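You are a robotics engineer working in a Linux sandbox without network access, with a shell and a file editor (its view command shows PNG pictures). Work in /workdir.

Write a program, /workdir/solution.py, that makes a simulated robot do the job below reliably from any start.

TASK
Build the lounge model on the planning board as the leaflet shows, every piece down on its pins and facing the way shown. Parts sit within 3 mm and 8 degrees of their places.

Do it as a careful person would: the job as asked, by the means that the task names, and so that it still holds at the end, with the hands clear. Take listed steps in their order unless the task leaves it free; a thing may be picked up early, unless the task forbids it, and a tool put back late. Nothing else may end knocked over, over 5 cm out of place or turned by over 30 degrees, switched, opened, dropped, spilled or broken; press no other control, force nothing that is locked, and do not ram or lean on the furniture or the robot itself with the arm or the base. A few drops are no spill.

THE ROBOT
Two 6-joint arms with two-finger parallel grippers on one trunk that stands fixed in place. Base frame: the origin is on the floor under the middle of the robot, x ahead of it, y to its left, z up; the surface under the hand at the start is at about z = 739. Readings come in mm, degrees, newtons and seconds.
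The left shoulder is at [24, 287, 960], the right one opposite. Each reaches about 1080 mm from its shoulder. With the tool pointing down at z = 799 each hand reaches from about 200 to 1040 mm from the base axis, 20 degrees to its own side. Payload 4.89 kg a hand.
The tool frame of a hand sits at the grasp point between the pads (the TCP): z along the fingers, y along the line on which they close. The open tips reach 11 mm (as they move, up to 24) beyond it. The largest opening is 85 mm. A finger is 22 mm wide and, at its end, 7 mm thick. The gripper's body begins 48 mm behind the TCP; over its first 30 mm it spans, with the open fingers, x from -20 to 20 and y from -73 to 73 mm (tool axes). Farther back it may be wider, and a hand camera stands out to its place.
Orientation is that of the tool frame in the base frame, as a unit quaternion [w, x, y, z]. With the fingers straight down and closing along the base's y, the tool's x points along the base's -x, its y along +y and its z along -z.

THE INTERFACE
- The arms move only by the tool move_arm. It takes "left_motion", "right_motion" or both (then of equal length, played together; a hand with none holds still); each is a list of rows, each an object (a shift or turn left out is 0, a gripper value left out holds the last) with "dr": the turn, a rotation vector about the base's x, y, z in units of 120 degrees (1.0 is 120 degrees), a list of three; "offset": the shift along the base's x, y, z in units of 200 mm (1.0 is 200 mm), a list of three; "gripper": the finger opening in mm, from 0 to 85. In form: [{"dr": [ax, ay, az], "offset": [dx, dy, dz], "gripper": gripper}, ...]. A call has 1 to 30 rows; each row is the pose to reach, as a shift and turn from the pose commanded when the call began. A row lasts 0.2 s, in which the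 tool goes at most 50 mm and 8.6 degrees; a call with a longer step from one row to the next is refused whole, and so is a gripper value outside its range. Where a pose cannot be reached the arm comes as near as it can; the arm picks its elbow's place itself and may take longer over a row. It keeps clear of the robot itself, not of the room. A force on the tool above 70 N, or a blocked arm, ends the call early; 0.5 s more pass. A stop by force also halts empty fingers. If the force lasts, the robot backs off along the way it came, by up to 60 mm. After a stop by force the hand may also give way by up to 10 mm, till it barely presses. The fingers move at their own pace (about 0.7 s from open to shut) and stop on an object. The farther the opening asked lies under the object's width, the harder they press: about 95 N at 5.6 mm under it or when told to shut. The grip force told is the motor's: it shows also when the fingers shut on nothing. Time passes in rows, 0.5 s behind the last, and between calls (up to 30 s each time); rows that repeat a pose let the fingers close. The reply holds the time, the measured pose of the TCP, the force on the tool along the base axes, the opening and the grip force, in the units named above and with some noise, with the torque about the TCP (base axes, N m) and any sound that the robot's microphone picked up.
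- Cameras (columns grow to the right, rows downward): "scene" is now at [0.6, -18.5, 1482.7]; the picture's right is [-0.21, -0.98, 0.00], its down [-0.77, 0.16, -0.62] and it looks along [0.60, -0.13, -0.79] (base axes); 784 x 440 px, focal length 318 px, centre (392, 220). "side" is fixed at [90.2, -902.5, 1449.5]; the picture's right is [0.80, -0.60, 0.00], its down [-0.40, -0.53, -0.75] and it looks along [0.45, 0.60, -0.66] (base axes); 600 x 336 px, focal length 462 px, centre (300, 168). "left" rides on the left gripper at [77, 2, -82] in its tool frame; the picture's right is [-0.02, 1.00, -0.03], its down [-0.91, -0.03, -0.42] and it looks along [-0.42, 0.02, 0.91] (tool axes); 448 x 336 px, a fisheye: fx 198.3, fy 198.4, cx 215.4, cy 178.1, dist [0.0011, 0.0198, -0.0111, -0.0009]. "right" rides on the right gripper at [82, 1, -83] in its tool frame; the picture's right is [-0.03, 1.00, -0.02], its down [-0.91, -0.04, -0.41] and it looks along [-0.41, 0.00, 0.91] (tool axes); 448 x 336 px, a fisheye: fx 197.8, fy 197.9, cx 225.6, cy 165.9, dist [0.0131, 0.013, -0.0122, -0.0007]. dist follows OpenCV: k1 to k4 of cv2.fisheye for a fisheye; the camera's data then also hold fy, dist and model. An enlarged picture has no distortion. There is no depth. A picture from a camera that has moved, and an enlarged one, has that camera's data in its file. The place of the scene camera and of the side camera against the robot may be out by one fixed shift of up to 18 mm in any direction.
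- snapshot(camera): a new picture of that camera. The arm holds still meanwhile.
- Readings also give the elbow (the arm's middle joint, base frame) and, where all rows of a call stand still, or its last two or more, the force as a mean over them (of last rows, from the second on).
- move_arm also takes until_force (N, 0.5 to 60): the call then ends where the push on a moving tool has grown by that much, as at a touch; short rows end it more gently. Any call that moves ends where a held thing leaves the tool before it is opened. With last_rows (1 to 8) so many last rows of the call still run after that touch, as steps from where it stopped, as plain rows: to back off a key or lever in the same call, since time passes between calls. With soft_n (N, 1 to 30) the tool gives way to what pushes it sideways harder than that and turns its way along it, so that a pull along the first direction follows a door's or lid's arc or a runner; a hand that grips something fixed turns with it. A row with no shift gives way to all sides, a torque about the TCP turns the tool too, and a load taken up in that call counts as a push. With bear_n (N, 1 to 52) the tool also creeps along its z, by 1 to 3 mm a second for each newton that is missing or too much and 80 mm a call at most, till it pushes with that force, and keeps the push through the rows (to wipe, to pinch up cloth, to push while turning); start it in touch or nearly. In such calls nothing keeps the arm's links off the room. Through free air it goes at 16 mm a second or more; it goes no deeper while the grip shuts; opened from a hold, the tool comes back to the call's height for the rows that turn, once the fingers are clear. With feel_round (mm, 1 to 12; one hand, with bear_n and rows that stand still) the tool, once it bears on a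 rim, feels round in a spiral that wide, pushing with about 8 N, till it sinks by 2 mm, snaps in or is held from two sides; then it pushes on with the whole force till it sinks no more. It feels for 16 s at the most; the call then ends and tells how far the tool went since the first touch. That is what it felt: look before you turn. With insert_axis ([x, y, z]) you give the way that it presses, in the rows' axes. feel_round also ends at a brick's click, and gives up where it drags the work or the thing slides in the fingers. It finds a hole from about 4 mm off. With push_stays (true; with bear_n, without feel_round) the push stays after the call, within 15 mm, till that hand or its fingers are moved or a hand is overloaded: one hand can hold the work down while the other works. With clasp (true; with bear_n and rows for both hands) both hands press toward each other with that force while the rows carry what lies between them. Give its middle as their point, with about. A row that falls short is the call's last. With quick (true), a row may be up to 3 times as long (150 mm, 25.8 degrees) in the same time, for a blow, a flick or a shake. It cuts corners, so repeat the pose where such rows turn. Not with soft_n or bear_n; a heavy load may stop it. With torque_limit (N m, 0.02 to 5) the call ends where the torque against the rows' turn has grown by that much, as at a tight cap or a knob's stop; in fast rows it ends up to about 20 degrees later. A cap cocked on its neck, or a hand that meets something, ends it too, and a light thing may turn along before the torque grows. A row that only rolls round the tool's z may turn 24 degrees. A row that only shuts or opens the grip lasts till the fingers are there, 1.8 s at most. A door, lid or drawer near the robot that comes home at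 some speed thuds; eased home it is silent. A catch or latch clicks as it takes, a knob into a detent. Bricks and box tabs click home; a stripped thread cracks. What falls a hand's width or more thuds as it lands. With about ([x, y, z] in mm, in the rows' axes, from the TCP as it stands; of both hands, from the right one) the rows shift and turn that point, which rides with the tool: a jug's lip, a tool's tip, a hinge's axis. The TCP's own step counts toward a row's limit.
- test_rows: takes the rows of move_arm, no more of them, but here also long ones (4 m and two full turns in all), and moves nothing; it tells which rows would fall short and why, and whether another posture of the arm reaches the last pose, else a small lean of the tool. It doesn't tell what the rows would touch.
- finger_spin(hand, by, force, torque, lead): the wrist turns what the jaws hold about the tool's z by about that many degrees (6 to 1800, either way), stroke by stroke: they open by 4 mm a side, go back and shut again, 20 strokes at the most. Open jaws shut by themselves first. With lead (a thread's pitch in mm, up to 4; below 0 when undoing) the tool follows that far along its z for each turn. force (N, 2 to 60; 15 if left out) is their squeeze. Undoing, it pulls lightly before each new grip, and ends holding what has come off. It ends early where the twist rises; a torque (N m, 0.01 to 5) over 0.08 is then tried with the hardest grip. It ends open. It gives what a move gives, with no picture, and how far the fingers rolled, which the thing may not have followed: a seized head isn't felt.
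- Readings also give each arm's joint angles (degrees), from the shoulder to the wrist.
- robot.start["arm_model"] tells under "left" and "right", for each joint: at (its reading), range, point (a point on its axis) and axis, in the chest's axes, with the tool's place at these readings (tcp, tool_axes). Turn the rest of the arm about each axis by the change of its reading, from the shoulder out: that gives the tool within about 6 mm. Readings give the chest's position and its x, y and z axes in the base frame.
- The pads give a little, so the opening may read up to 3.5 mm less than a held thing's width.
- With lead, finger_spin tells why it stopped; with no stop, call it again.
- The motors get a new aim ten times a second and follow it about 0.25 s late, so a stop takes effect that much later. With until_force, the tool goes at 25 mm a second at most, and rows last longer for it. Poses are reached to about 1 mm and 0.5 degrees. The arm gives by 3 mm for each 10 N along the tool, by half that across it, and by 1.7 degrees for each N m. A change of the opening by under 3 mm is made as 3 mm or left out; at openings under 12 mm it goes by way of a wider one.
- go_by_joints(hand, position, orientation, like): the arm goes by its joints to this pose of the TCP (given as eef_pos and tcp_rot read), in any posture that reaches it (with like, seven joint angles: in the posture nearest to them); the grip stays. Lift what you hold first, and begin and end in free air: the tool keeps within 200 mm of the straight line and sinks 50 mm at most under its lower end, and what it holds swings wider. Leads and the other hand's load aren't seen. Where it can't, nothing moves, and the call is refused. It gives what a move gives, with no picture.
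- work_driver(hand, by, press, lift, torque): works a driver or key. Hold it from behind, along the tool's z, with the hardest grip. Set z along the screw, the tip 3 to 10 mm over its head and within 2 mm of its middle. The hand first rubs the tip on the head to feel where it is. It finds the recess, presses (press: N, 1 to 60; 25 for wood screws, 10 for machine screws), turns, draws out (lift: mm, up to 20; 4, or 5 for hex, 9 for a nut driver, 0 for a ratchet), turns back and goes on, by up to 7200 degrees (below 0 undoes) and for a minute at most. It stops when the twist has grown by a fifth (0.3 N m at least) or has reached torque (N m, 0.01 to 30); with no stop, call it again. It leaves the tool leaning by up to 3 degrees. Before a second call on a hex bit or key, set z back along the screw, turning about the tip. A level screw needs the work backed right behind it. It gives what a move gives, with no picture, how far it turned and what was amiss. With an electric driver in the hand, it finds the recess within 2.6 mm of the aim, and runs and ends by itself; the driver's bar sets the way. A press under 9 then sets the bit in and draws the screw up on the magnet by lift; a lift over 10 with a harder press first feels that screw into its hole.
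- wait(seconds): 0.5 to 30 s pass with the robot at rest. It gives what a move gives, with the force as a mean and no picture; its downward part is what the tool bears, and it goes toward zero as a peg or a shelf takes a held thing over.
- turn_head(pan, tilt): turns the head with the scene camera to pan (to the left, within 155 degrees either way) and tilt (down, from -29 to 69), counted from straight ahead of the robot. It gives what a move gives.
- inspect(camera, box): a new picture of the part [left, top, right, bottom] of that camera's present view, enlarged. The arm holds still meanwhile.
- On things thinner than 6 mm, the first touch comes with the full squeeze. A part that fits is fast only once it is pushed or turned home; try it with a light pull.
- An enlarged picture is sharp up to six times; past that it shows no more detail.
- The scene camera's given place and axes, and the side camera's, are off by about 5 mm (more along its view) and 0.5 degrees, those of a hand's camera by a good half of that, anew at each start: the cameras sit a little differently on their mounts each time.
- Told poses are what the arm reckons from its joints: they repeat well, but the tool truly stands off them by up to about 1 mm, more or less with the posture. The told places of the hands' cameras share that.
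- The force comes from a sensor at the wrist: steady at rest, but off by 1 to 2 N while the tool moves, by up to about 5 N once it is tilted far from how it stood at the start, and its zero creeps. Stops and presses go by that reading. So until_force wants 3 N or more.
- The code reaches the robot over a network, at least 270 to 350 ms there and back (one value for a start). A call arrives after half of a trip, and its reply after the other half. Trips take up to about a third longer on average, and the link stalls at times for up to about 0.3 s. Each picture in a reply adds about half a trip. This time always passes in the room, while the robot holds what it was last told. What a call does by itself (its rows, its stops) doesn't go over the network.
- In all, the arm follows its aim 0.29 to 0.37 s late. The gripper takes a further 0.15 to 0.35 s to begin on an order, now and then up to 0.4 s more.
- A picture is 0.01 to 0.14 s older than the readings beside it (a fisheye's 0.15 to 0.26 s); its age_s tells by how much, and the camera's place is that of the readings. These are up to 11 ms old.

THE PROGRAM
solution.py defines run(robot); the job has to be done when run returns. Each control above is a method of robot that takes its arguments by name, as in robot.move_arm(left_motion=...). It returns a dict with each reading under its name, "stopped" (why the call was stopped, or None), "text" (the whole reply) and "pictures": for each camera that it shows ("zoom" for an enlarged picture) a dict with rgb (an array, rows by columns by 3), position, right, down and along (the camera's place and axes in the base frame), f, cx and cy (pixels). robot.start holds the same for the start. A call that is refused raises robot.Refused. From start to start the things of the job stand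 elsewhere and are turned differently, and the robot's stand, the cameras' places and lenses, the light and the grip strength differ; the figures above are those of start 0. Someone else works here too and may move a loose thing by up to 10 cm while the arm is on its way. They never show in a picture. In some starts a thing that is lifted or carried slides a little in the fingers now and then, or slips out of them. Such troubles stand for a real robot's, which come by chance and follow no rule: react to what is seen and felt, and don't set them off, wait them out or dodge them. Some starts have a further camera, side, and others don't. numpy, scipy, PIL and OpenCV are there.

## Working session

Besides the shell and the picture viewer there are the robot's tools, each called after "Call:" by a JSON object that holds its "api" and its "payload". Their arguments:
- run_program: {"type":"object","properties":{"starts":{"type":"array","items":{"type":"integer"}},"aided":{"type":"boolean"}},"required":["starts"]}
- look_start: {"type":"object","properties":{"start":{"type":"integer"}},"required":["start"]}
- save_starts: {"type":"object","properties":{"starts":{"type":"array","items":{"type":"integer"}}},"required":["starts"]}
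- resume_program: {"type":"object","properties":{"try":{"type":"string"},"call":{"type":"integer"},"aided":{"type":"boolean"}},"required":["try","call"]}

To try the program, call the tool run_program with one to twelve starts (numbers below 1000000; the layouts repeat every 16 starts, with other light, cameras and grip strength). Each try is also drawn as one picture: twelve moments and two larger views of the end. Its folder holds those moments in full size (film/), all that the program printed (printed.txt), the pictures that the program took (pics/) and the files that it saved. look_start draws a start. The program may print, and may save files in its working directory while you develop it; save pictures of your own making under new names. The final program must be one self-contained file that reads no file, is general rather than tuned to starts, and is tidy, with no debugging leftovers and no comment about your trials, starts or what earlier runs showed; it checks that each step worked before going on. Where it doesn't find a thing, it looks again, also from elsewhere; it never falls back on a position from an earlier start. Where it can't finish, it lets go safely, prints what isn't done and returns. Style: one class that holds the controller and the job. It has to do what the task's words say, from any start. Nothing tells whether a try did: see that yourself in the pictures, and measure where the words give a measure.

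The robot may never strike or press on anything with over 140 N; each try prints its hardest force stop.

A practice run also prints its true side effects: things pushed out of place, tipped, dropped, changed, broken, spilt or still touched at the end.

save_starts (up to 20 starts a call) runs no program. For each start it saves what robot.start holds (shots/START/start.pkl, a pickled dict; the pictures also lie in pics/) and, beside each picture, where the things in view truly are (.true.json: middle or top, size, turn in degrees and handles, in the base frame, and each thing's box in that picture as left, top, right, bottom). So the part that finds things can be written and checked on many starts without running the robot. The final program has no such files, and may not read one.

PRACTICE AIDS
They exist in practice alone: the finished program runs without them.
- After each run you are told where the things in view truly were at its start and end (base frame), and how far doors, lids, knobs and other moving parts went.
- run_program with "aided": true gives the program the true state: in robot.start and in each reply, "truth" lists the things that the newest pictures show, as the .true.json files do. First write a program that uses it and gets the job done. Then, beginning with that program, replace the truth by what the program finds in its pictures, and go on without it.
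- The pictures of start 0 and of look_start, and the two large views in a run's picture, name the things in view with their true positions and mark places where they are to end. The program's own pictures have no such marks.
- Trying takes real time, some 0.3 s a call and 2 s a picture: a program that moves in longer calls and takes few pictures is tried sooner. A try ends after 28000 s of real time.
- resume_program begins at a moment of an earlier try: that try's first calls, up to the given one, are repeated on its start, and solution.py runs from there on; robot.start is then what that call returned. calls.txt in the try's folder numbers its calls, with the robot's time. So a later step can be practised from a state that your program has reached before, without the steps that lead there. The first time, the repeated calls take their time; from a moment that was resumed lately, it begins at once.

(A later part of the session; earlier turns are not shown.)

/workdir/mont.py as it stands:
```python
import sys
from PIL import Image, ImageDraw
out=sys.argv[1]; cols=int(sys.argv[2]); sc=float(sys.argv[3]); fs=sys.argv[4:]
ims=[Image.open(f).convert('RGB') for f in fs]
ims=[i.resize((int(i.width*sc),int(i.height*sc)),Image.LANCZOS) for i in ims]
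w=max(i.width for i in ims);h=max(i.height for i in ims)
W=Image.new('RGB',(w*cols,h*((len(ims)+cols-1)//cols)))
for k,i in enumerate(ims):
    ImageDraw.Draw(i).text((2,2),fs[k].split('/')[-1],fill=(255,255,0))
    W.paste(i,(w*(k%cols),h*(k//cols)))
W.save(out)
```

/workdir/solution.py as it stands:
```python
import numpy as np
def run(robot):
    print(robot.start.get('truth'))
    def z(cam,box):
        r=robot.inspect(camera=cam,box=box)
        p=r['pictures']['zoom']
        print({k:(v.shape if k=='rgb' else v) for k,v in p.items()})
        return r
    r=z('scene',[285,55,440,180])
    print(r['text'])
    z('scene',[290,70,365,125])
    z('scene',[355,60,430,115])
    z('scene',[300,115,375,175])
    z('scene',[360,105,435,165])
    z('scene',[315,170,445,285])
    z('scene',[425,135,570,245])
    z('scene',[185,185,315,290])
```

View /workdir/pics/a.png

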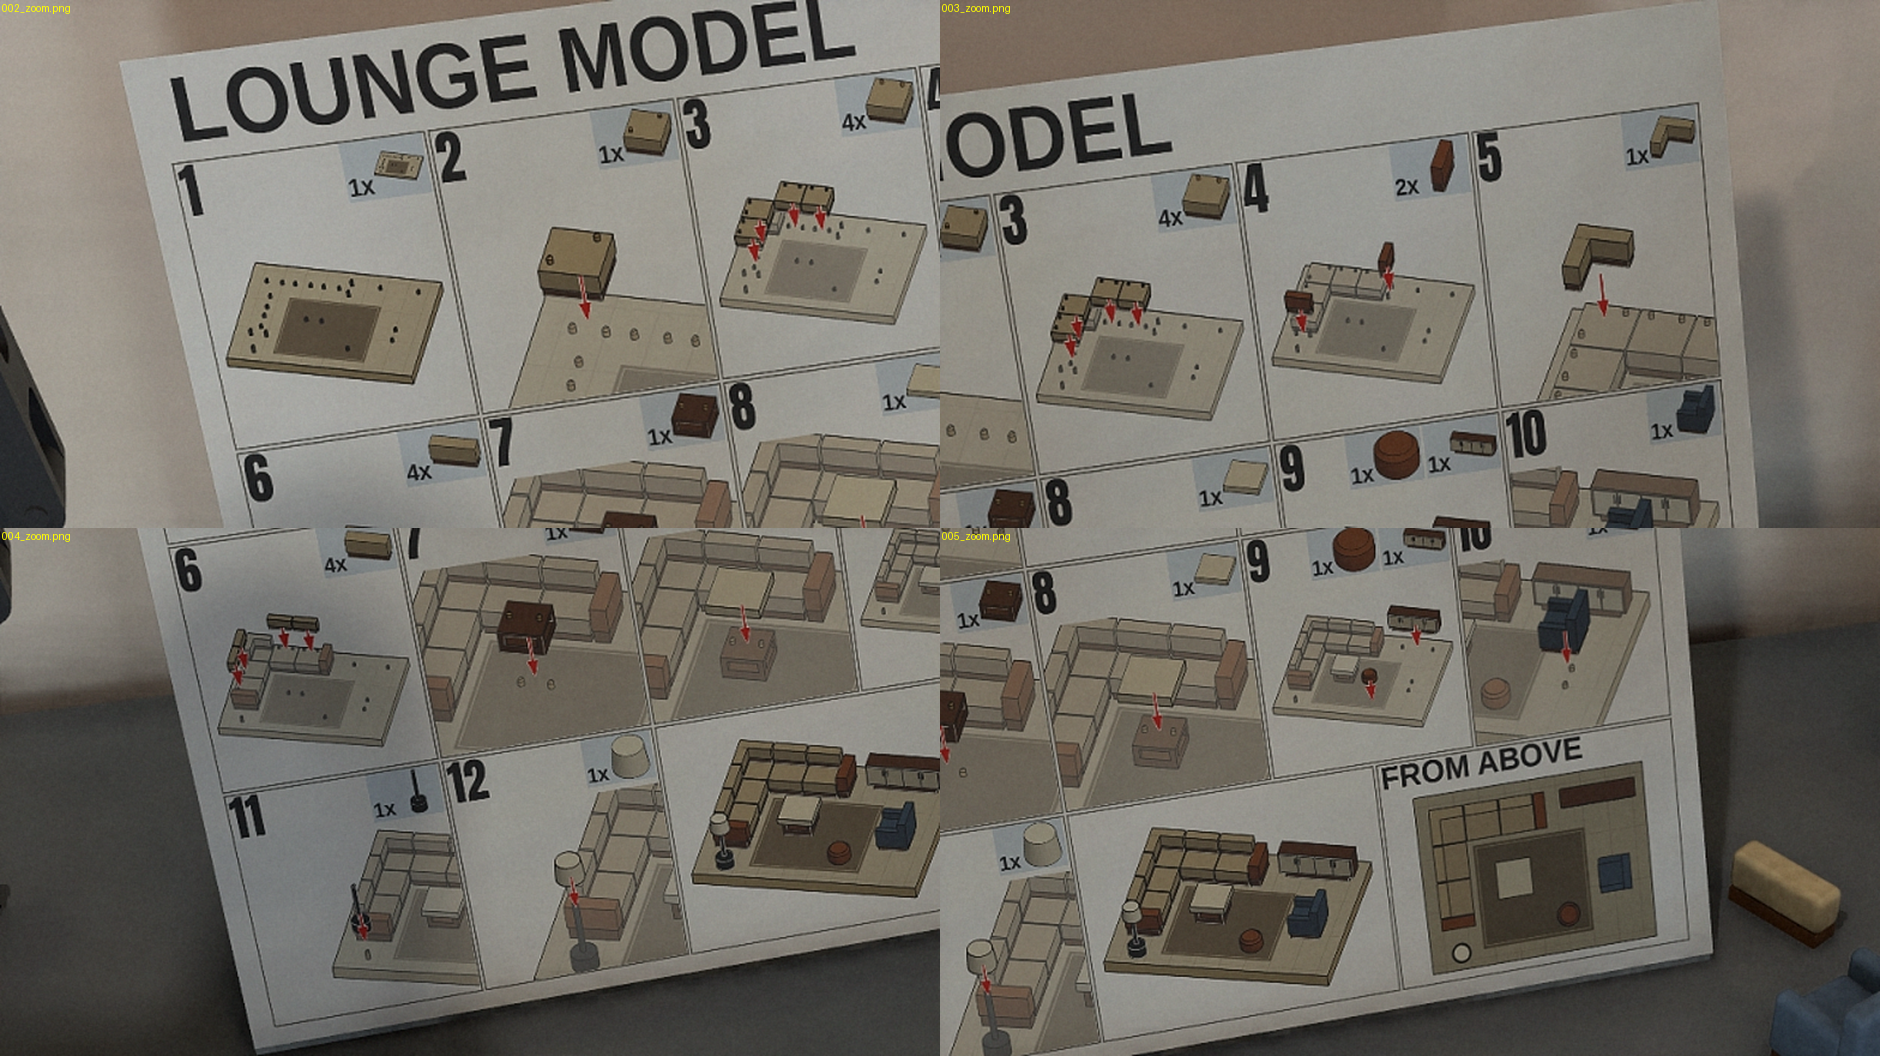

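View /workdir/pics/b.png

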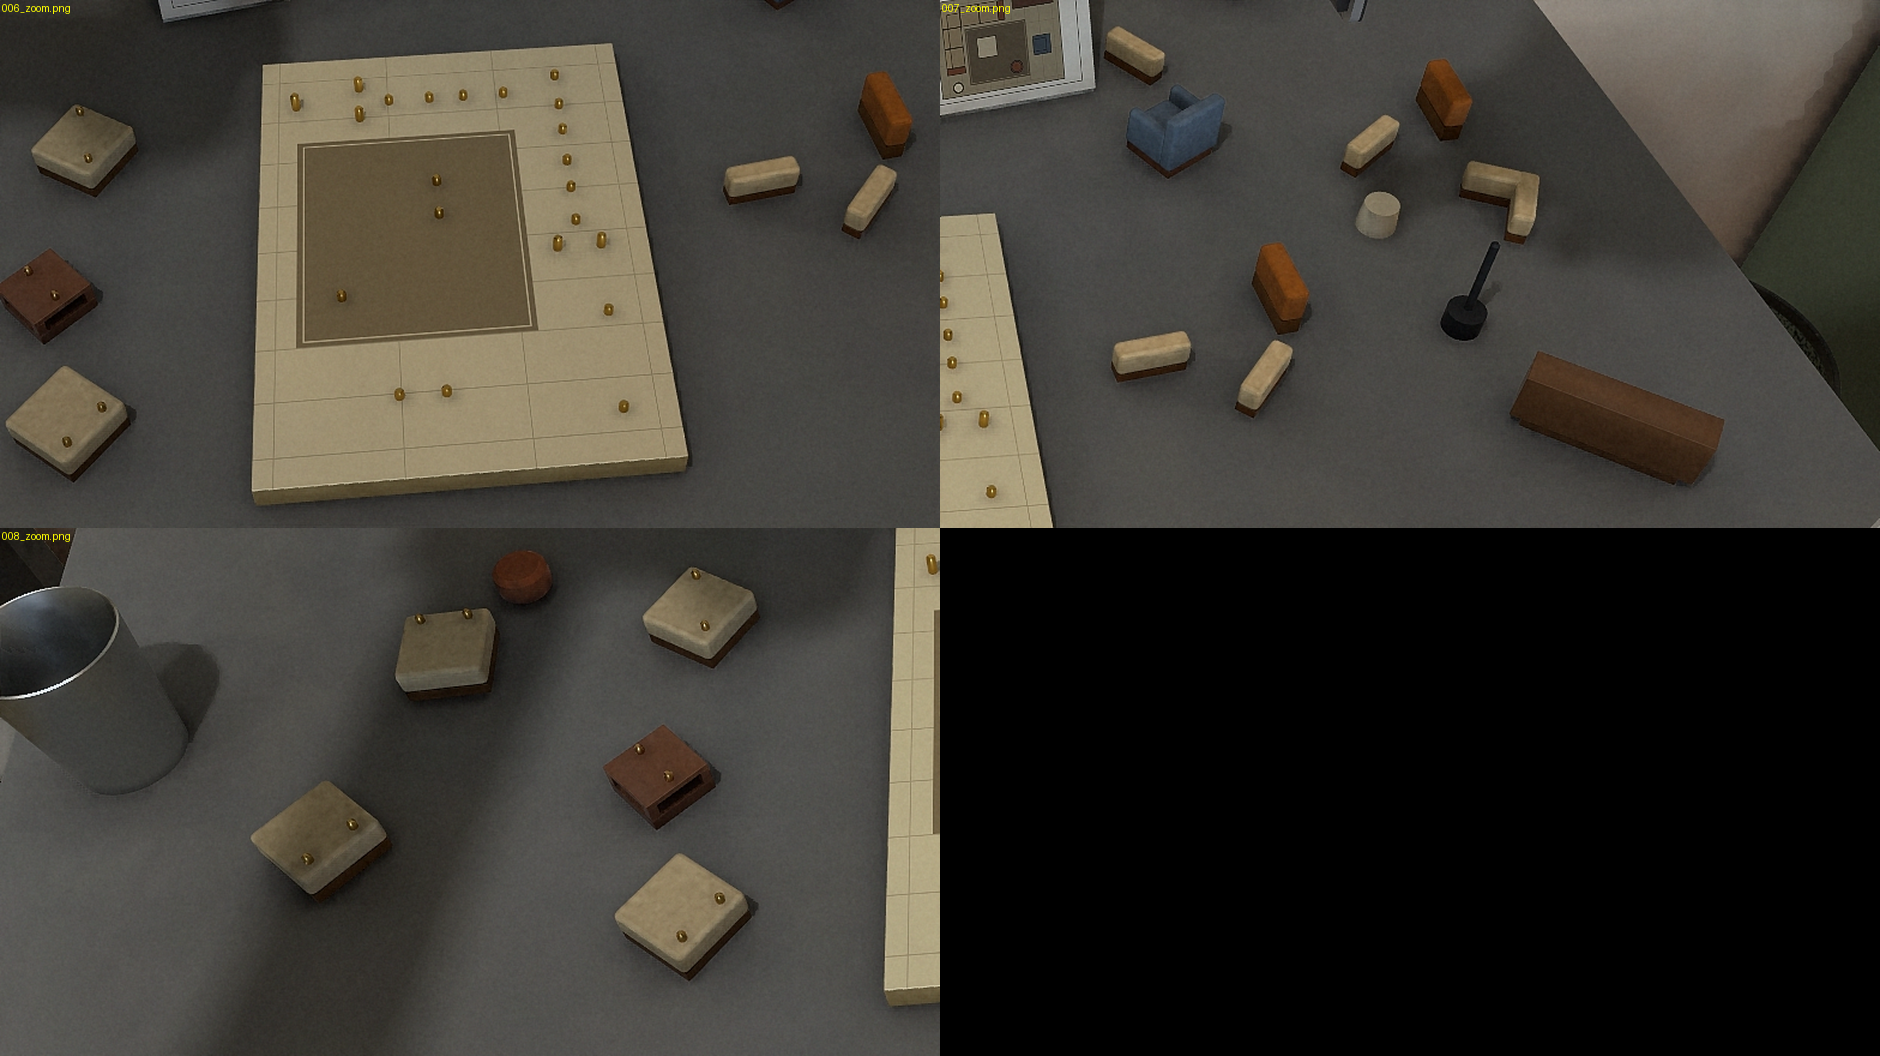

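View /workdir/pics/m1.png

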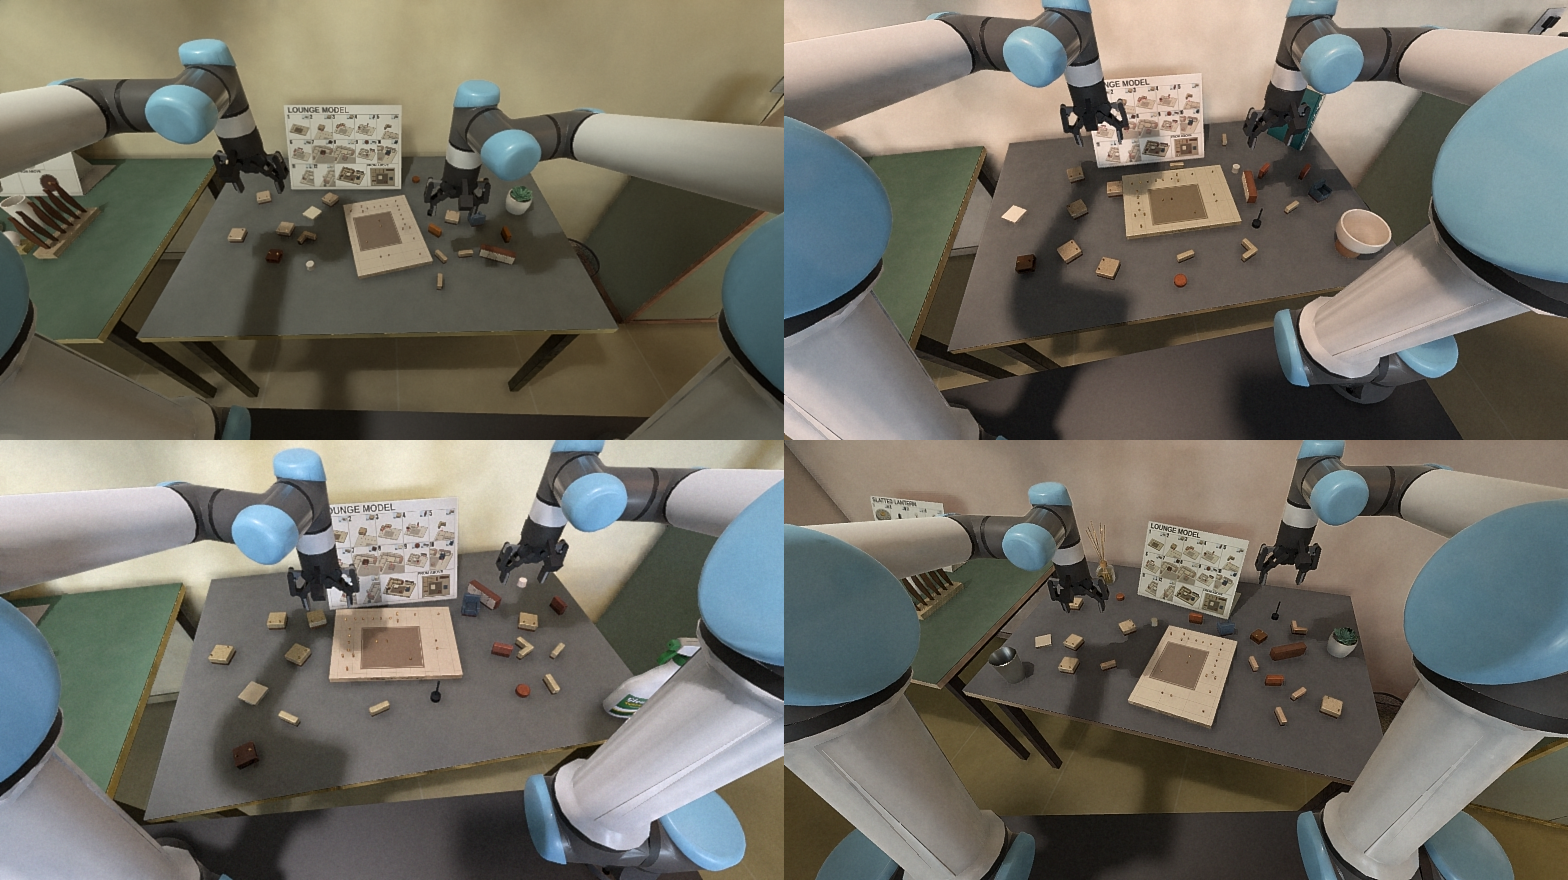

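View /workdir/pics/m2.png

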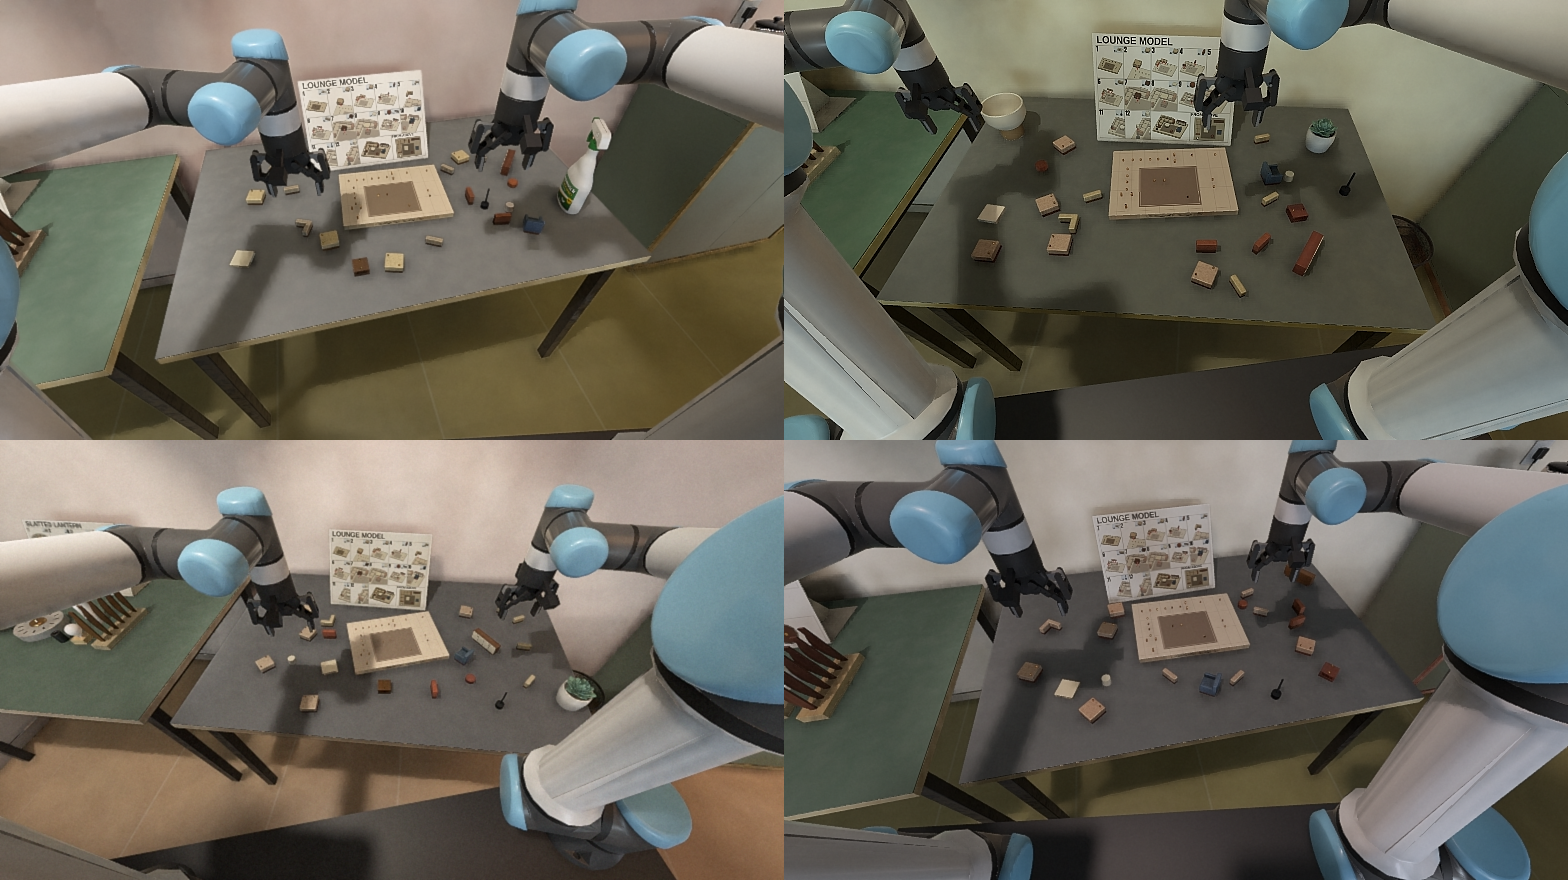

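View /workdir/pics/m3.png

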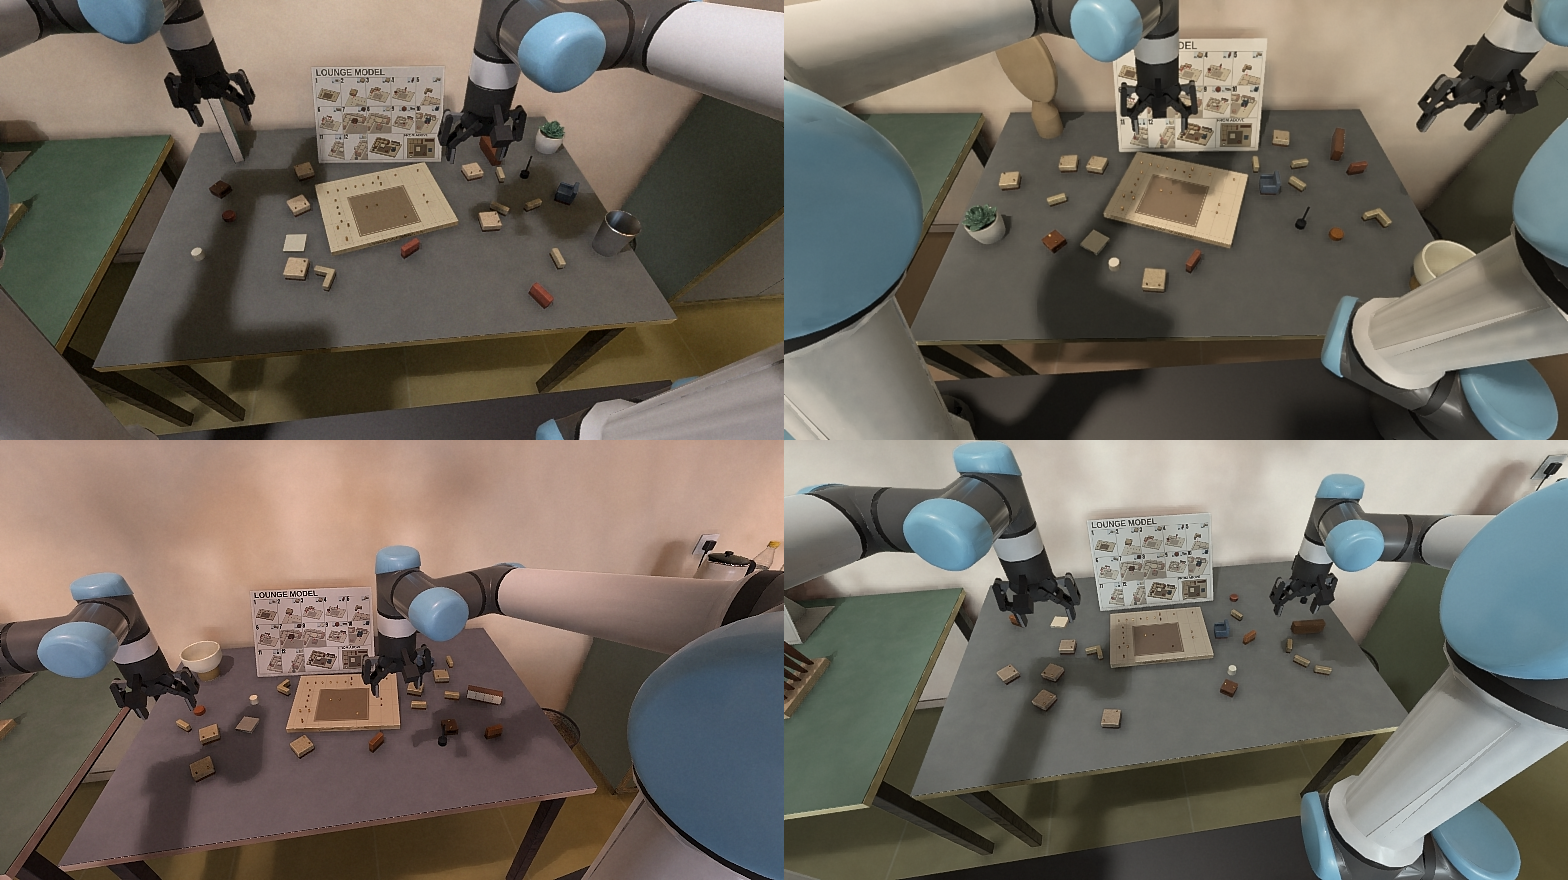

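```bash
cd /workdir; mkdir -p dev; cat > dev/base.py <<'E'
import time, pickle
import numpy as np, cv2
from scipy.spatial.transform import Rotation as Rot
def down(yaw):
    return Rot.from_euler('z',yaw,degrees=True).as_matrix()@np.diag([-1.,1,-1])
def proj(p,X):
    X=np.atleast_2d(X)-p['position']
    c=np.stack([X@p['right'],X@p['down'],X@p['along']],-1)
    if p.get('model')=='fisheye':
        r=np.hypot(c[:,0],c[:,1]); th=np.arctan2(r,c[:,2]); k=p['dist']
        d=th*(1+k[0]*th**2+k[1]*th**4+k[2]*th**6+k[3]*th**8)/np.maximum(r,1e-9)
        return np.stack([p['cx']+p['f']*c[:,0]*d,p['cy']+p['fy']*c[:,1]*d],-1)
    return np.stack([p['cx']+p['f']*c[:,0]/c[:,2],p['cy']+p['f']*c[:,1]/c[:,2]],-1)
class B:
    def __init__(s,robot):
        s.r=robot; s.last=robot.start; s.cam={}; s.log=[]
        for h in('left','right'):
            p=robot.start['pictures'].get(h) or robot.snapshot(camera=h)['pictures'][h]; P,R=s.pose(h)
            s.cam[h]=dict(p,position=R.T@(p['position']-P),right=R.T@p['right'],down=R.T@p['down'],along=R.T@p['along'])
    def pose(s,h):
        q=s.last[h+'_tcp_rot']
        return np.array(s.last[h+'_eef_pos'],float),Rot.from_quat([q[1],q[2],q[3],q[0]]).as_matrix()
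    def go(s,h,P=None,R=None,g=None,step=40,hold=0,v=True,**kw):
        P0,R0=s.pose(h)
        P=P0 if P is None else np.array(P,float); R=R0 if R is None else R
        d=P-P0; w=Rot.from_matrix(R@R0.T).as_rotvec(degrees=True)
        n=int(max(1,np.ceil(np.linalg.norm(d)/step),np.ceil(np.linalg.norm(w)/8)))
        if n+hold>30:
            s.go(h,P0+d/2,Rot.from_rotvec(w/2,degrees=True).as_matrix()@R0,g,step,0,v,**kw)
            if s.last['stopped']: return s.last
            return s.go(h,P,R,g,step,hold,v,**kw)
        rows=[dict(offset=(d*min(i,n)/n/200).tolist(),dr=(w*min(i,n)/n/120).tolist(),**({} if g is None else dict(gripper=float(g)))) for i in range(1,n+1+hold)]
        t=time.time(); c=s.last['clock']
        s.last=s.r.move_arm(**{h+'_motion':rows},**kw)
        P1,R1=s.pose(h)
        if v: print(h,'to',P.round(1),'err',(P1-P).round(2),Rot.from_matrix(R1@R.T).as_rotvec(degrees=True).round(2),'F',s.last[h+'_wrist_force'],'T',s.last[h+'_wrist_torque'],'w',s.last[h+'_grip_width'],s.last[h+'_grasp_force'],s.last['stopped'],list(s.last['pictures']),'dt %.1f real %.1f'%(s.last['clock']-c,time.time()-t))
        return s.last
    def zoom(s,h,X,mag,tag=''):
        P,R=s.pose(h)
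        u=proj(s.cam[h],R.T@(np.array(X,float)-P))[0]
        w,hh=224/mag,168/mag
        r=s.r.inspect(camera=h,box=[max(0,float(u[0]-w)),max(0,float(u[1]-hh)),min(448,float(u[0]+w)),min(336,float(u[1]+hh))])
        p=r['pictures']['zoom']
        s.log.append(dict(tag=tag,hand=h,pic=p,P=P,R=R,read={k:v for k,v in s.last.items() if k not in('pictures','text','arm_model')}))
        return p
    def snap(s,h,tag=''):
        p=s.r.snapshot(camera=h)['pictures'][h]
        P,R=s.pose(h if h in s.cam else 'left')
        s.log.append(dict(tag=tag,hand=h,pic=p,P=P,R=R,read={k:v for k,v in s.last.items() if k not in('pictures','text','arm_model')}))
        return p
    def save(s): pickle.dump(s.log,open('log.pkl','wb'))
E
cat dev/base.py > solution.py; cat >> solution.py <<'E'
def run(robot):
    b=B(robot)
    r=b.go('left',[560,-60,950],down(0)); print(r['text']); print(list(r))
    b.snap('left')
    p=b.zoom('left',[565,-111,760],2); print({k:(v.shape if k=='rgb' else v) for k,v in p.items()})
    p=b.zoom('left',[690,-215,760],6); print({k:(v.shape if k=='rgb' else v) for k,v in p.items()})
    r=robot.inspect(camera='left',box=[100,50,300,250]); print(r['text'],list(r))
    b.go('left',[483,132,880],down(-46))
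    b.zoom('left',[483,132,755],4)
    b.go('left',[483,132,800],down(-46))
    b.snap('left')
    b.zoom('left',[483,132,755],2.5)
    b.go('left',[483,132,766],down(-46),g=65,step=10)
    b.go('left',g=45,hold=2)
    b.snap('left')
    b.zoom('left',[483,132,755],2)
    b.go('left',[483,132,950])
    b.zoom('left',[483,132,940],2)
    Rl=Rot.from_euler('x',-90,degrees=True).as_matrix()@down(0)
    b.go('left',[550,0,1050],Rl)
    Rr=Rot.from_euler('x',90,degrees=True).as_matrix()@down(0)
    b.go('right',[620,-90,1050],Rr)
    b.snap('right'); b.snap('scene')
    b.zoom('right',[550,-27,1050],3)
    b.save()
E
```

```text
(no output)
```

Call:
{"api": "run_program", "payload": {"starts": [0], "aided": true}}

```text
start 0: the program ran to its end; ended at 24 s after 21 calls; force stops 0; side effects: lm seat1 is still touched; picture: runs/003_start0/film.png
truly, at the start (base frame, mm): planning board middle [565.0, -111.0, 756.0], turned 173.0 degrees; model seat middle [483.0, 132.0, 755.0], turned 134.0 degrees; model backrest middle [736.0, -537.0, 752.0], turned 123.0 degrees; model seat middle [573.0, 326.0, 755.0], turned 131.0 degrees; model corner backrest middle [664.0, -600.0, 752.0], turned 149.0 degrees; model backrest middle [578.0, -321.0, 752.0], turned 92.0 degrees; model seat middle [916.0, 184.0, 755.0], turned 75.0 degrees; model backrest middle [546.0, -386.0, 752.0], turned 133.0 degrees; model table top middle [395.0, 348.0, 744.0], turned 30.0 degrees; model seat middle [698.0, 267.0, 755.0], turned -93.0 degrees; model backrest middle [868.0, -401.0, 752.0], turned 33.0 degrees; model corner seat middle [697.0, 117.0, 755.0], turned 141.0 degrees; model lamp stand middle [571.0, -534.0, 778.0], turned -76.0 degrees; model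 armrest middle [765.0, -605.0, 758.0], turned -2.0 degrees; model armrest middle [612.0, -420.0, 758.0], turned 1.0 degrees; model table frame middle [579.0, 144.0, 754.0], turned -145.0 degrees
truly, at the end (base frame, mm): planning board middle [565.0, -111.0, 756.0], turned 173.0 degrees; model seat middle [547.0, -3.0, 1043.0], turned 178.0 degrees; model backrest middle [736.0, -537.0, 752.0], turned 123.0 degrees; model seat middle [573.0, 326.0, 755.0], turned 131.0 degrees; model corner backrest middle [664.0, -600.0, 752.0], turned 149.0 degrees; model backrest middle [578.0, -321.0, 752.0], turned 92.0 degrees; model seat middle [916.0, 184.0, 755.0], turned 75.0 degrees; model backrest middle [546.0, -386.0, 752.0], turned 133.0 degrees; model table top middle [395.0, 348.0, 744.0], turned 30.0 degrees; model seat middle [698.0, 267.0, 755.0], turned -93.0 degrees; model backrest middle [868.0, -401.0, 752.0], turned 33.0 degrees; model corner seat middle [697.0, 117.0, 755.0], turned 141.0 degrees; model lamp stand middle [571.0, -534.0, 778.0], turned -76.0 degrees; model armrest middle [765.0, -605.0, 758.0], turned -2.0 degrees; model armrest middle [612.0, -420.0, 758.0], turned 1.0 degrees; model table frame middle [579.0, 144.0, 754.0], turned -145.0 degrees

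right_wrist_force: [-0.4, -0.1, -0.3]
right_wrist_torque: [0.01, -0.06, 0.0]
right_grip_width: 85.1
right_grasp_force: 0.2
right_joint angles: [-15.5, -2.2, 0.0, 106.4, 104.2, 90.0, -15.5]
right_elbow: [46.0, -409.0, 1385.0]
left joints allow a turn about the tool's z of: [200.0, -140.0]
chest position: [-0.2, -0.0, 960.0]
chest axes: [[1.0, -0.0001, 0.0], [0.0001, 1.0, 0.0], [0.0, 0.0, 1.0]]
head pan, tilt: [-12.0, 51.9]
['stopped', 'text', 'clock', 'left_eef_pos', 'left_tcp_rot', 'left_wrist_force', 'left_wrist_torque', 'left_grip_width', 'left_grasp_force', 'left_joint angles', 'left_elbow', 'right_eef_pos', 'right_tcp_rot', 'right_wrist_force', 'right_wrist_torque', 'right_grip_width', 'right_grasp_force', 'right_joint angles', 'right_elbow', "left joints allow a turn about the tool's z of", 'chest position', 'chest axes', 'head pan, tilt', 'truth', 'pictures']
{'position': array([ 482.7,  -58. , 1032.7]), 'right': array([0.0227, 0.9994, 0.0276]), 'down': array([ 0.9063, -0.0322,  0.4214]), 'along': array([ 0.422 ,  0.0153, -0.9064]), 'f': 291.7, 'cx': 325.0, 'cy': 286.4, 'age_s': 0.196, 'rgb': (448, 448, 3)}
{'position': array([ 482.7,  -58. , 1032.7]), 'right': array([0.0227, 0.9994, 0.0277]), 'down': array([ 0.9063, -0.0322,  0.4214]), 'along': array([ 0.422 ,  0.0154, -0.9064]), 'f': 884.7, 'cx': 678.7, 'cy': -3.6, 'age_s': 0.204, 'rgb': (448, 448, 3)}
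1.72 times; it has an f, cx and cy of its own ['stopped', 'text', '1.72 times; it has an f, cx and cy of its own', 'truth', 'pictures']
left to [483. 132. 880.] err [ 0.4  0.5 -0.5] [-0.11  0.04  0.1 ] F [0.1, -0.3, 0.3] T [0.05, -0.02, 0.02] w 85.1 0.0 None [] dt 3.8 real 1.0
left to [483. 132. 800.] err [0.2 0.3 0.6] [0.2  0.17 0.2 ] F [-0.6, -0.4, 0.1] T [0.07, -0.07, 0.03] w 85.1 0.0 None [] dt 1.8 real 0.7
left to [483. 132. 766.] err [-0.1 -0.6 -0.3] [ 0.2   0.17 -0.31] F [-0.7, -0.6, 1.7] T [0.1, -0.12, -0.01] w 65.1 0.1 None [] dt 2.5 real 0.8
left to [482.9 131.4 765.7] err [0.  0.1 0.1] [0. 0. 0.] F [-0.8, -0.7, 1.8] T [0.13, -0.1, -0.01] w 49.3 50.6 None [] dt 2.1 real 1.1
left to [483. 132. 950.] err [-0.8 -0.3  0.5] [0. 0. 0.] F [-1.3, -0.6, -0.3] T [0.1, -0.19, -0.01] w 49.3 51.0 None [] dt 2.8 real 1.5
left to [ 550.    0. 1050.] err [-3.4  7.8 -5.8] [ 4.87 -1.95 -1.95] F [-0.5, 0.5, -0.5] T [0.03, -0.03, 0.09] w 49.3 50.5 None [] dt 4.0 real 2.7
right to [ 620.  -90. 1050.] err [0.1 0.2 0. ] [ 0.08 -0.08 -0.4 ] F [1.1, 0.0, -2.3] T [0.3, 0.05, 0.2] w 85.1 0.1 None [] dt 3.7 real 2.6
```

```bash
cd /workdir; D=$(ls -d runs/* | tail -1); cat $D/printed.txt; ls $D $D/pics
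```

```text
left to [560. -60. 950.] err [-0.4 -0.5  0. ] [ 0.11 -0.23 -0.11] F [-0.8, 0.2, -0.3] T [-0.06, -0.13, 0.01] w 85.1 0.1 None [] dt 2.2 real 1.2
clock: 2.2
left_eef_pos: [559.6, -60.5, 950.0]
left_tcp_rot: [0.002, 0.001, 1.0, 0.001]
left_wrist_force: [-0.8, 0.2, -0.3]
left_wrist_torque: [-0.06, -0.13, 0.01]
left_grip_width: 85.1
left_grasp_force: 0.1
left_joint angles: [32.8, 30.0, 0.0, 80.4, 110.4, 90.1, 32.7]
left_elbow: [234.9, 299.0, 1328.0]
right_eef_pos: [542.4, -414.8, 1046.3]
right_tcp_rot: [0.0, 0.0, 1.0, 0.0]
right_wrist_force: [-0.4, -0.1, -0.3]
right_wrist_torque: [0.01, -0.06, 0.0]
right_grip_width: 85.1
right_grasp_force: 0.2
right_joint angles: [-15.5, -2.2, 0.0, 106.4, 104.2, 90.0, -15.5]
right_elbow: [46.0, -409.0, 1385.0]
left joints allow a turn about the tool's z of: [200.0, -140.0]
chest position: [-0.2, -0.0, 960.0]
chest axes: [[1.0, -0.0001, 0.0], [0.0001, 1.0, 0.0], [0.0, 0.0, 1.0]]
head pan, tilt: [-12.0, 51.9]
['stopped', 'text', 'clock', 'left_eef_pos', 'left_tcp_rot', 'left_wrist_force', 'left_wrist_torque', 'left_grip_width', 'left_grasp_force', 'left_joint angles', 'left_elbow', 'right_eef_pos', 'right_tcp_rot', 'right_wrist_force', 'right_wrist_torque', 'right_grip_width', 'right_grasp_force', 'right_joint angles', 'right_elbow', "left joints allow a turn about the tool's z of", 'chest position', 'chest axes', 'head pan, tilt', 'truth', 'pictures']
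{'position': array([ 482.7,  -58. , 1032.7]), 'right': array([0.0227, 0.9994, 0.0276]), 'down': array([ 0.9063, -0.0322,  0.4214]), 'along': array([ 0.422 ,  0.0153, -0.9064]), 'f': 291.7, 'cx': 325.0, 'cy': 286.4, 'age_s': 0.196, 'rgb': (448, 448, 3)}
{'position': array([ 482.7,  -58. , 1032.7]), 'right': array([0.0227, 0.9994, 0.0277]), 'down': array([ 0.9063, -0.0322,  0.4214]), 'along': array([ 0.422 ,  0.0154, -0.9064]), 'f': 884.7, 'cx': 678.7, 'cy': -3.6, 'age_s': 0.204, 'rgb': (448, 448, 3)}
1.72 times; it has an f, cx and cy of its own ['stopped', 'text', '1.72 times; it has an f, cx and cy of its own', 'truth', 'pictures']
left to [483. 132. 880.] err [ 0.4  0.5 -0.5] [-0.11  0.04  0.1 ] F [0.1, -0.3, 0.3] T [0.05, -0.02, 0.02] w 85.1 0.0 None [] dt 3.8 real 1.0
left to [483. 132. 800.] err [0.2 0.3 0.6] [0.2  0.17 0.2 ] F [-0.6, -0.4, 0.1] T [0.07, -0.07, 0.03] w 85.1 0.0 None [] dt 1.8 real 0.7
left to [483. 132. 766.] err [-0.1 -0.6 -0.3] [ 0.2   0.17 -0.31] F [-0.7, -0.6, 1.7] T [0.1, -0.12, -0.01] w 65.1 0.1 None [] dt 2.5 real 0.8
left to [482.9 131.4 765.7] err [0.  0.1 0.1] [0. 0. 0.] F [-0.8, -0.7, 1.8] T [0.13, -0.1, -0.01] w 49.3 50.6 None [] dt 2.1 real 1.1
left to [483. 132. 950.] err [-0.8 -0.3  0.5] [0. 0. 0.] F [-1.3, -0.6, -0.3] T [0.1, -0.19, -0.01] w 49.3 51.0 None [] dt 2.8 real 1.5
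left to [ 550.    0. 1050.] err [-3.4  7.8 -5.8] [ 4.87 -1.95 -1.95] F [-0.5, 0.5, -0.5] T [0.03, -0.03, 0.09] w 49.3 50.5 None [] dt 4.0 real 2.7
right to [ 620.  -90. 1050.] err [0.1 0.2 0. ] [ 0.08 -0.08 -0.4 ] F [1.1, 0.0, -2.3] T [0.3, 0.05, 0.2] w 85.1 0.1 None [] dt 3.7 real 2.6
runs/003_start0:
calls.txt
film
film.png
log.pkl
pics
printed.txt
solution.py

runs/003_start0/pics:
000_left.json
000_left.png
000_right.json
000_right.png
000_scene.json
000_scene.png
000_side.json
000_side.png
002_left.json
002_left.png
003_zoom.json
003_zoom.png
004_zoom.json
004_zoom.png
005_zoom.json
005_zoom.png
008_zoom.json
008_zoom.png
010_left.json
010_left.png
011_zoom.json
011_zoom.png
015_left.json
015_left.png
016_zoom.json
016_zoom.png
018_zoom.json
018_zoom.png
022_right.json
022_right.png
023_scene.json
023_scene.png
024_zoom.json
024_zoom.png
```

```bash
cd /workdir; P=runs/003_start0/pics; python3 mont.py pics/a.png 4 1 $P/002_left.png $P/00[3458]_zoom.png $P/010_left.png $P/011_zoom.png $P/015_left.png $P/01[68]_zoom.png $P/022_right.png $P/024_zoom.png
```

```text
(no output)
```

View /workdir/pics/a.png

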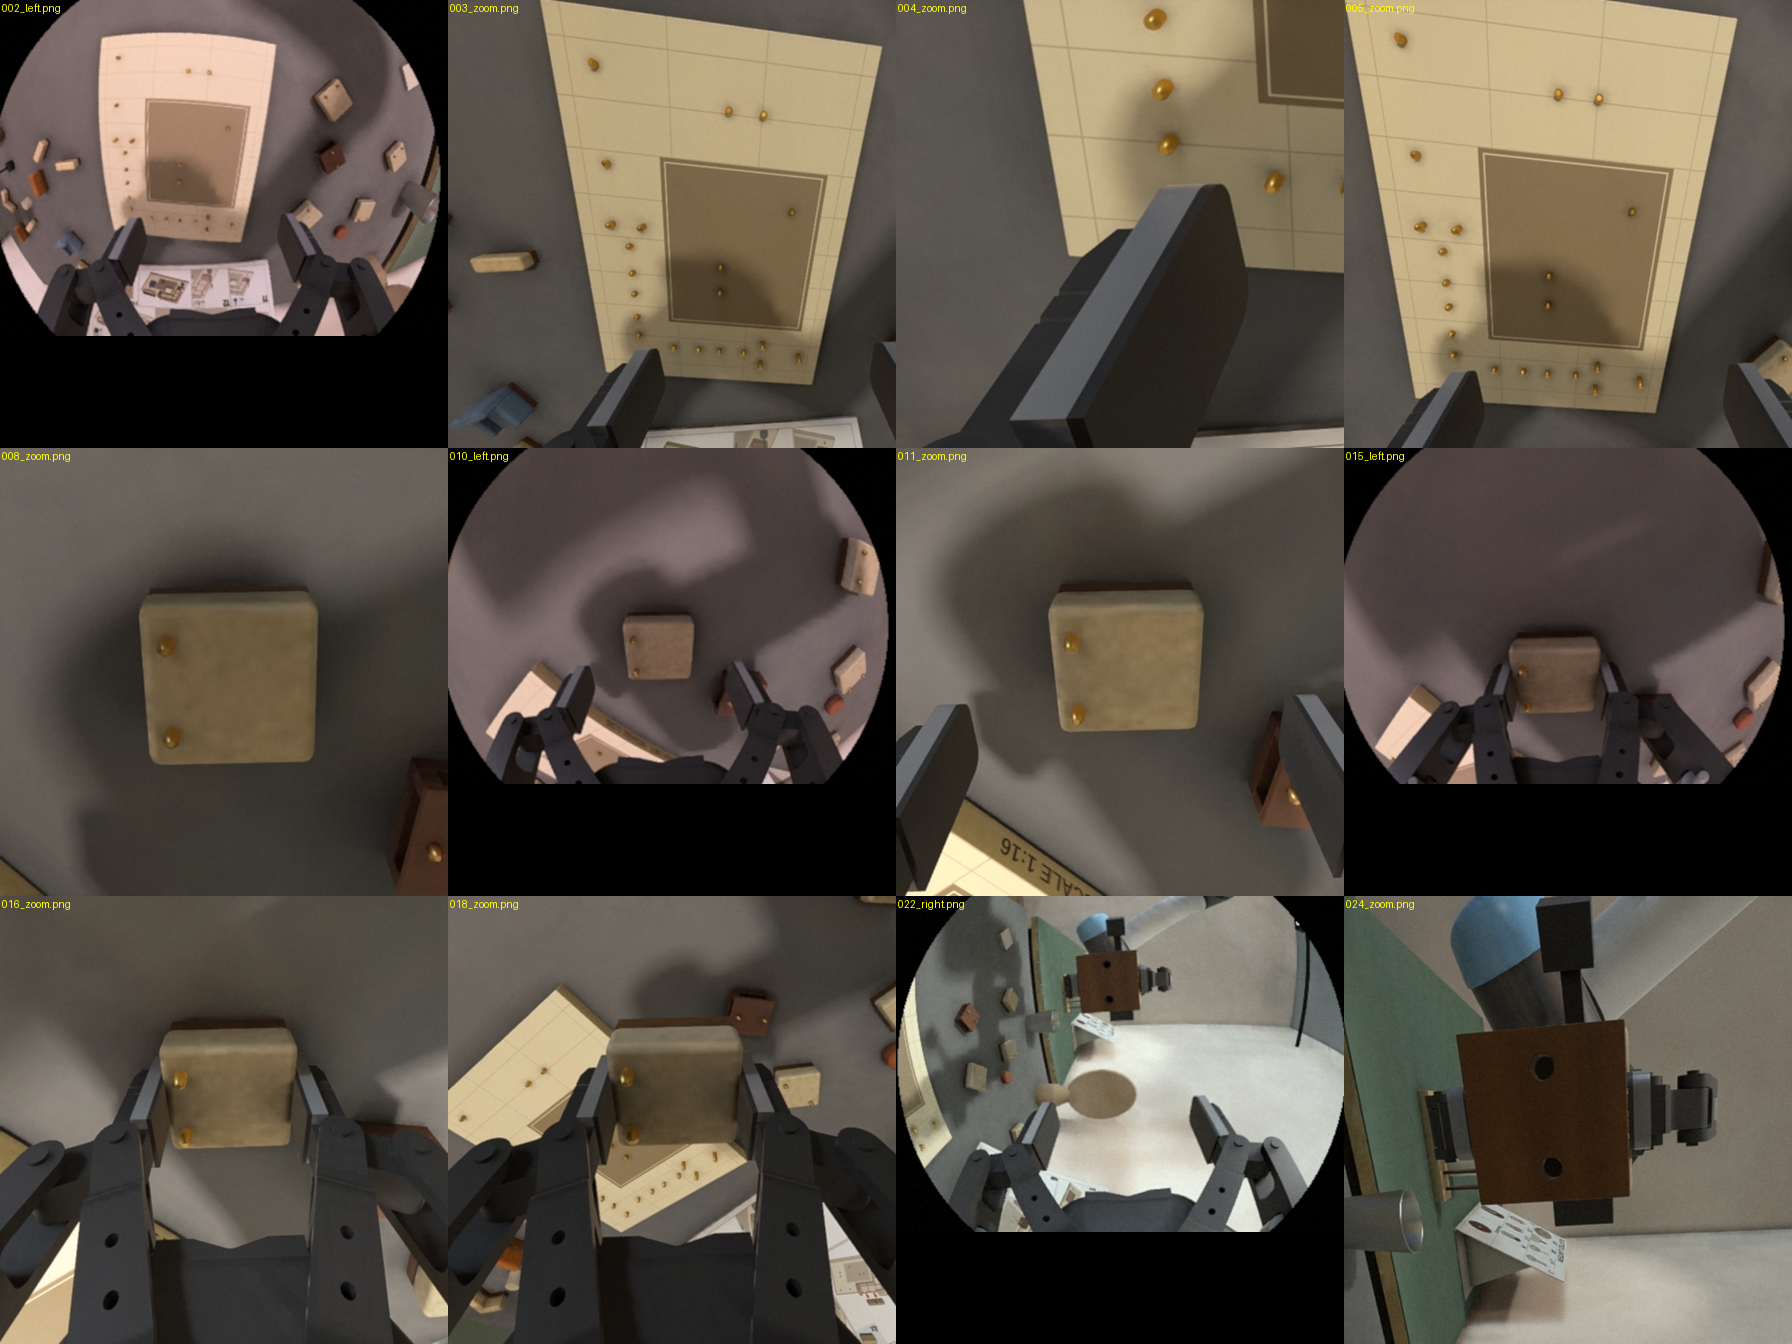

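Call:
{"api": "save_starts", "payload": {"starts": [16,17,18,19,20,21,22,23,24,25,26,27,28,29,30,31,32,48,64,80]}}

```text
shots/16: start.pkl, pics/000_scene.true.json, pics/000_right.true.json, pics/000_left.true.json, pics/000_side.true.json
shots/17: start.pkl, pics/000_scene.true.json, pics/000_right.true.json, pics/000_left.true.json, pics/000_side.true.json
shots/18: start.pkl, pics/000_scene.true.json, pics/000_right.true.json, pics/000_left.true.json, pics/000_side.true.json
shots/19: start.pkl, pics/000_scene.true.json, pics/000_right.true.json, pics/000_left.true.json, pics/000_side.true.json
shots/20: start.pkl, pics/000_scene.true.json, pics/000_right.true.json, pics/000_left.true.json, pics/000_side.true.json
shots/21: start.pkl, pics/000_scene.true.json, pics/000_right.true.json, pics/000_left.true.json, pics/000_side.true.json
shots/22: start.pkl, pics/000_scene.true.json, pics/000_right.true.json, pics/000_left.true.json, pics/000_side.true.json
shots/23: start.pkl, pics/000_scene.true.json, pics/000_right.true.json, pics/000_left.true.json, pics/000_side.true.json
shots/24: start.pkl, pics/000_scene.true.json, pics/000_right.true.json, pics/000_left.true.json, pics/000_side.true.json
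shots/25: start.pkl, pics/000_scene.true.json, pics/000_right.true.json, pics/000_left.true.json, pics/000_side.true.json
shots/26: start.pkl, pics/000_scene.true.json, pics/000_right.true.json, pics/000_left.true.json, pics/000_side.true.json
shots/27: start.pkl, pics/000_scene.true.json, pics/000_right.true.json, pics/000_left.true.json, pics/000_side.true.json
shots/28: start.pkl, pics/000_scene.true.json, pics/000_right.true.json, pics/000_left.true.json, pics/000_side.true.json
shots/29: start.pkl, pics/000_scene.true.json, pics/000_right.true.json, pics/000_left.true.json, pics/000_side.true.json
shots/30: start.pkl, pics/000_scene.true.json, pics/000_right.true.json, pics/000_left.true.json, pics/000_side.true.json
shots/31: start.pkl, pics/000_scene.true.json, pics/000_right.true.json, pics/000_left.true.json, pics/000_side.true.json
shots/32: start.pkl, pics/000_scene.true.json, pics/000_right.true.json, pics/000_left.true.json, pics/000_side.true.json
shots/48: start.pkl, pics/000_scene.true.json, pics/000_right.true.json, pics/000_left.true.json, pics/000_side.true.json
shots/64: start.pkl, pics/000_scene.true.json, pics/000_right.true.json, pics/000_left.true.json, pics/000_side.true.json
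shots/80: start.pkl, pics/000_scene.true.json, pics/000_right.true.json, pics/000_left.true.json, pics/000_side.true.json
```

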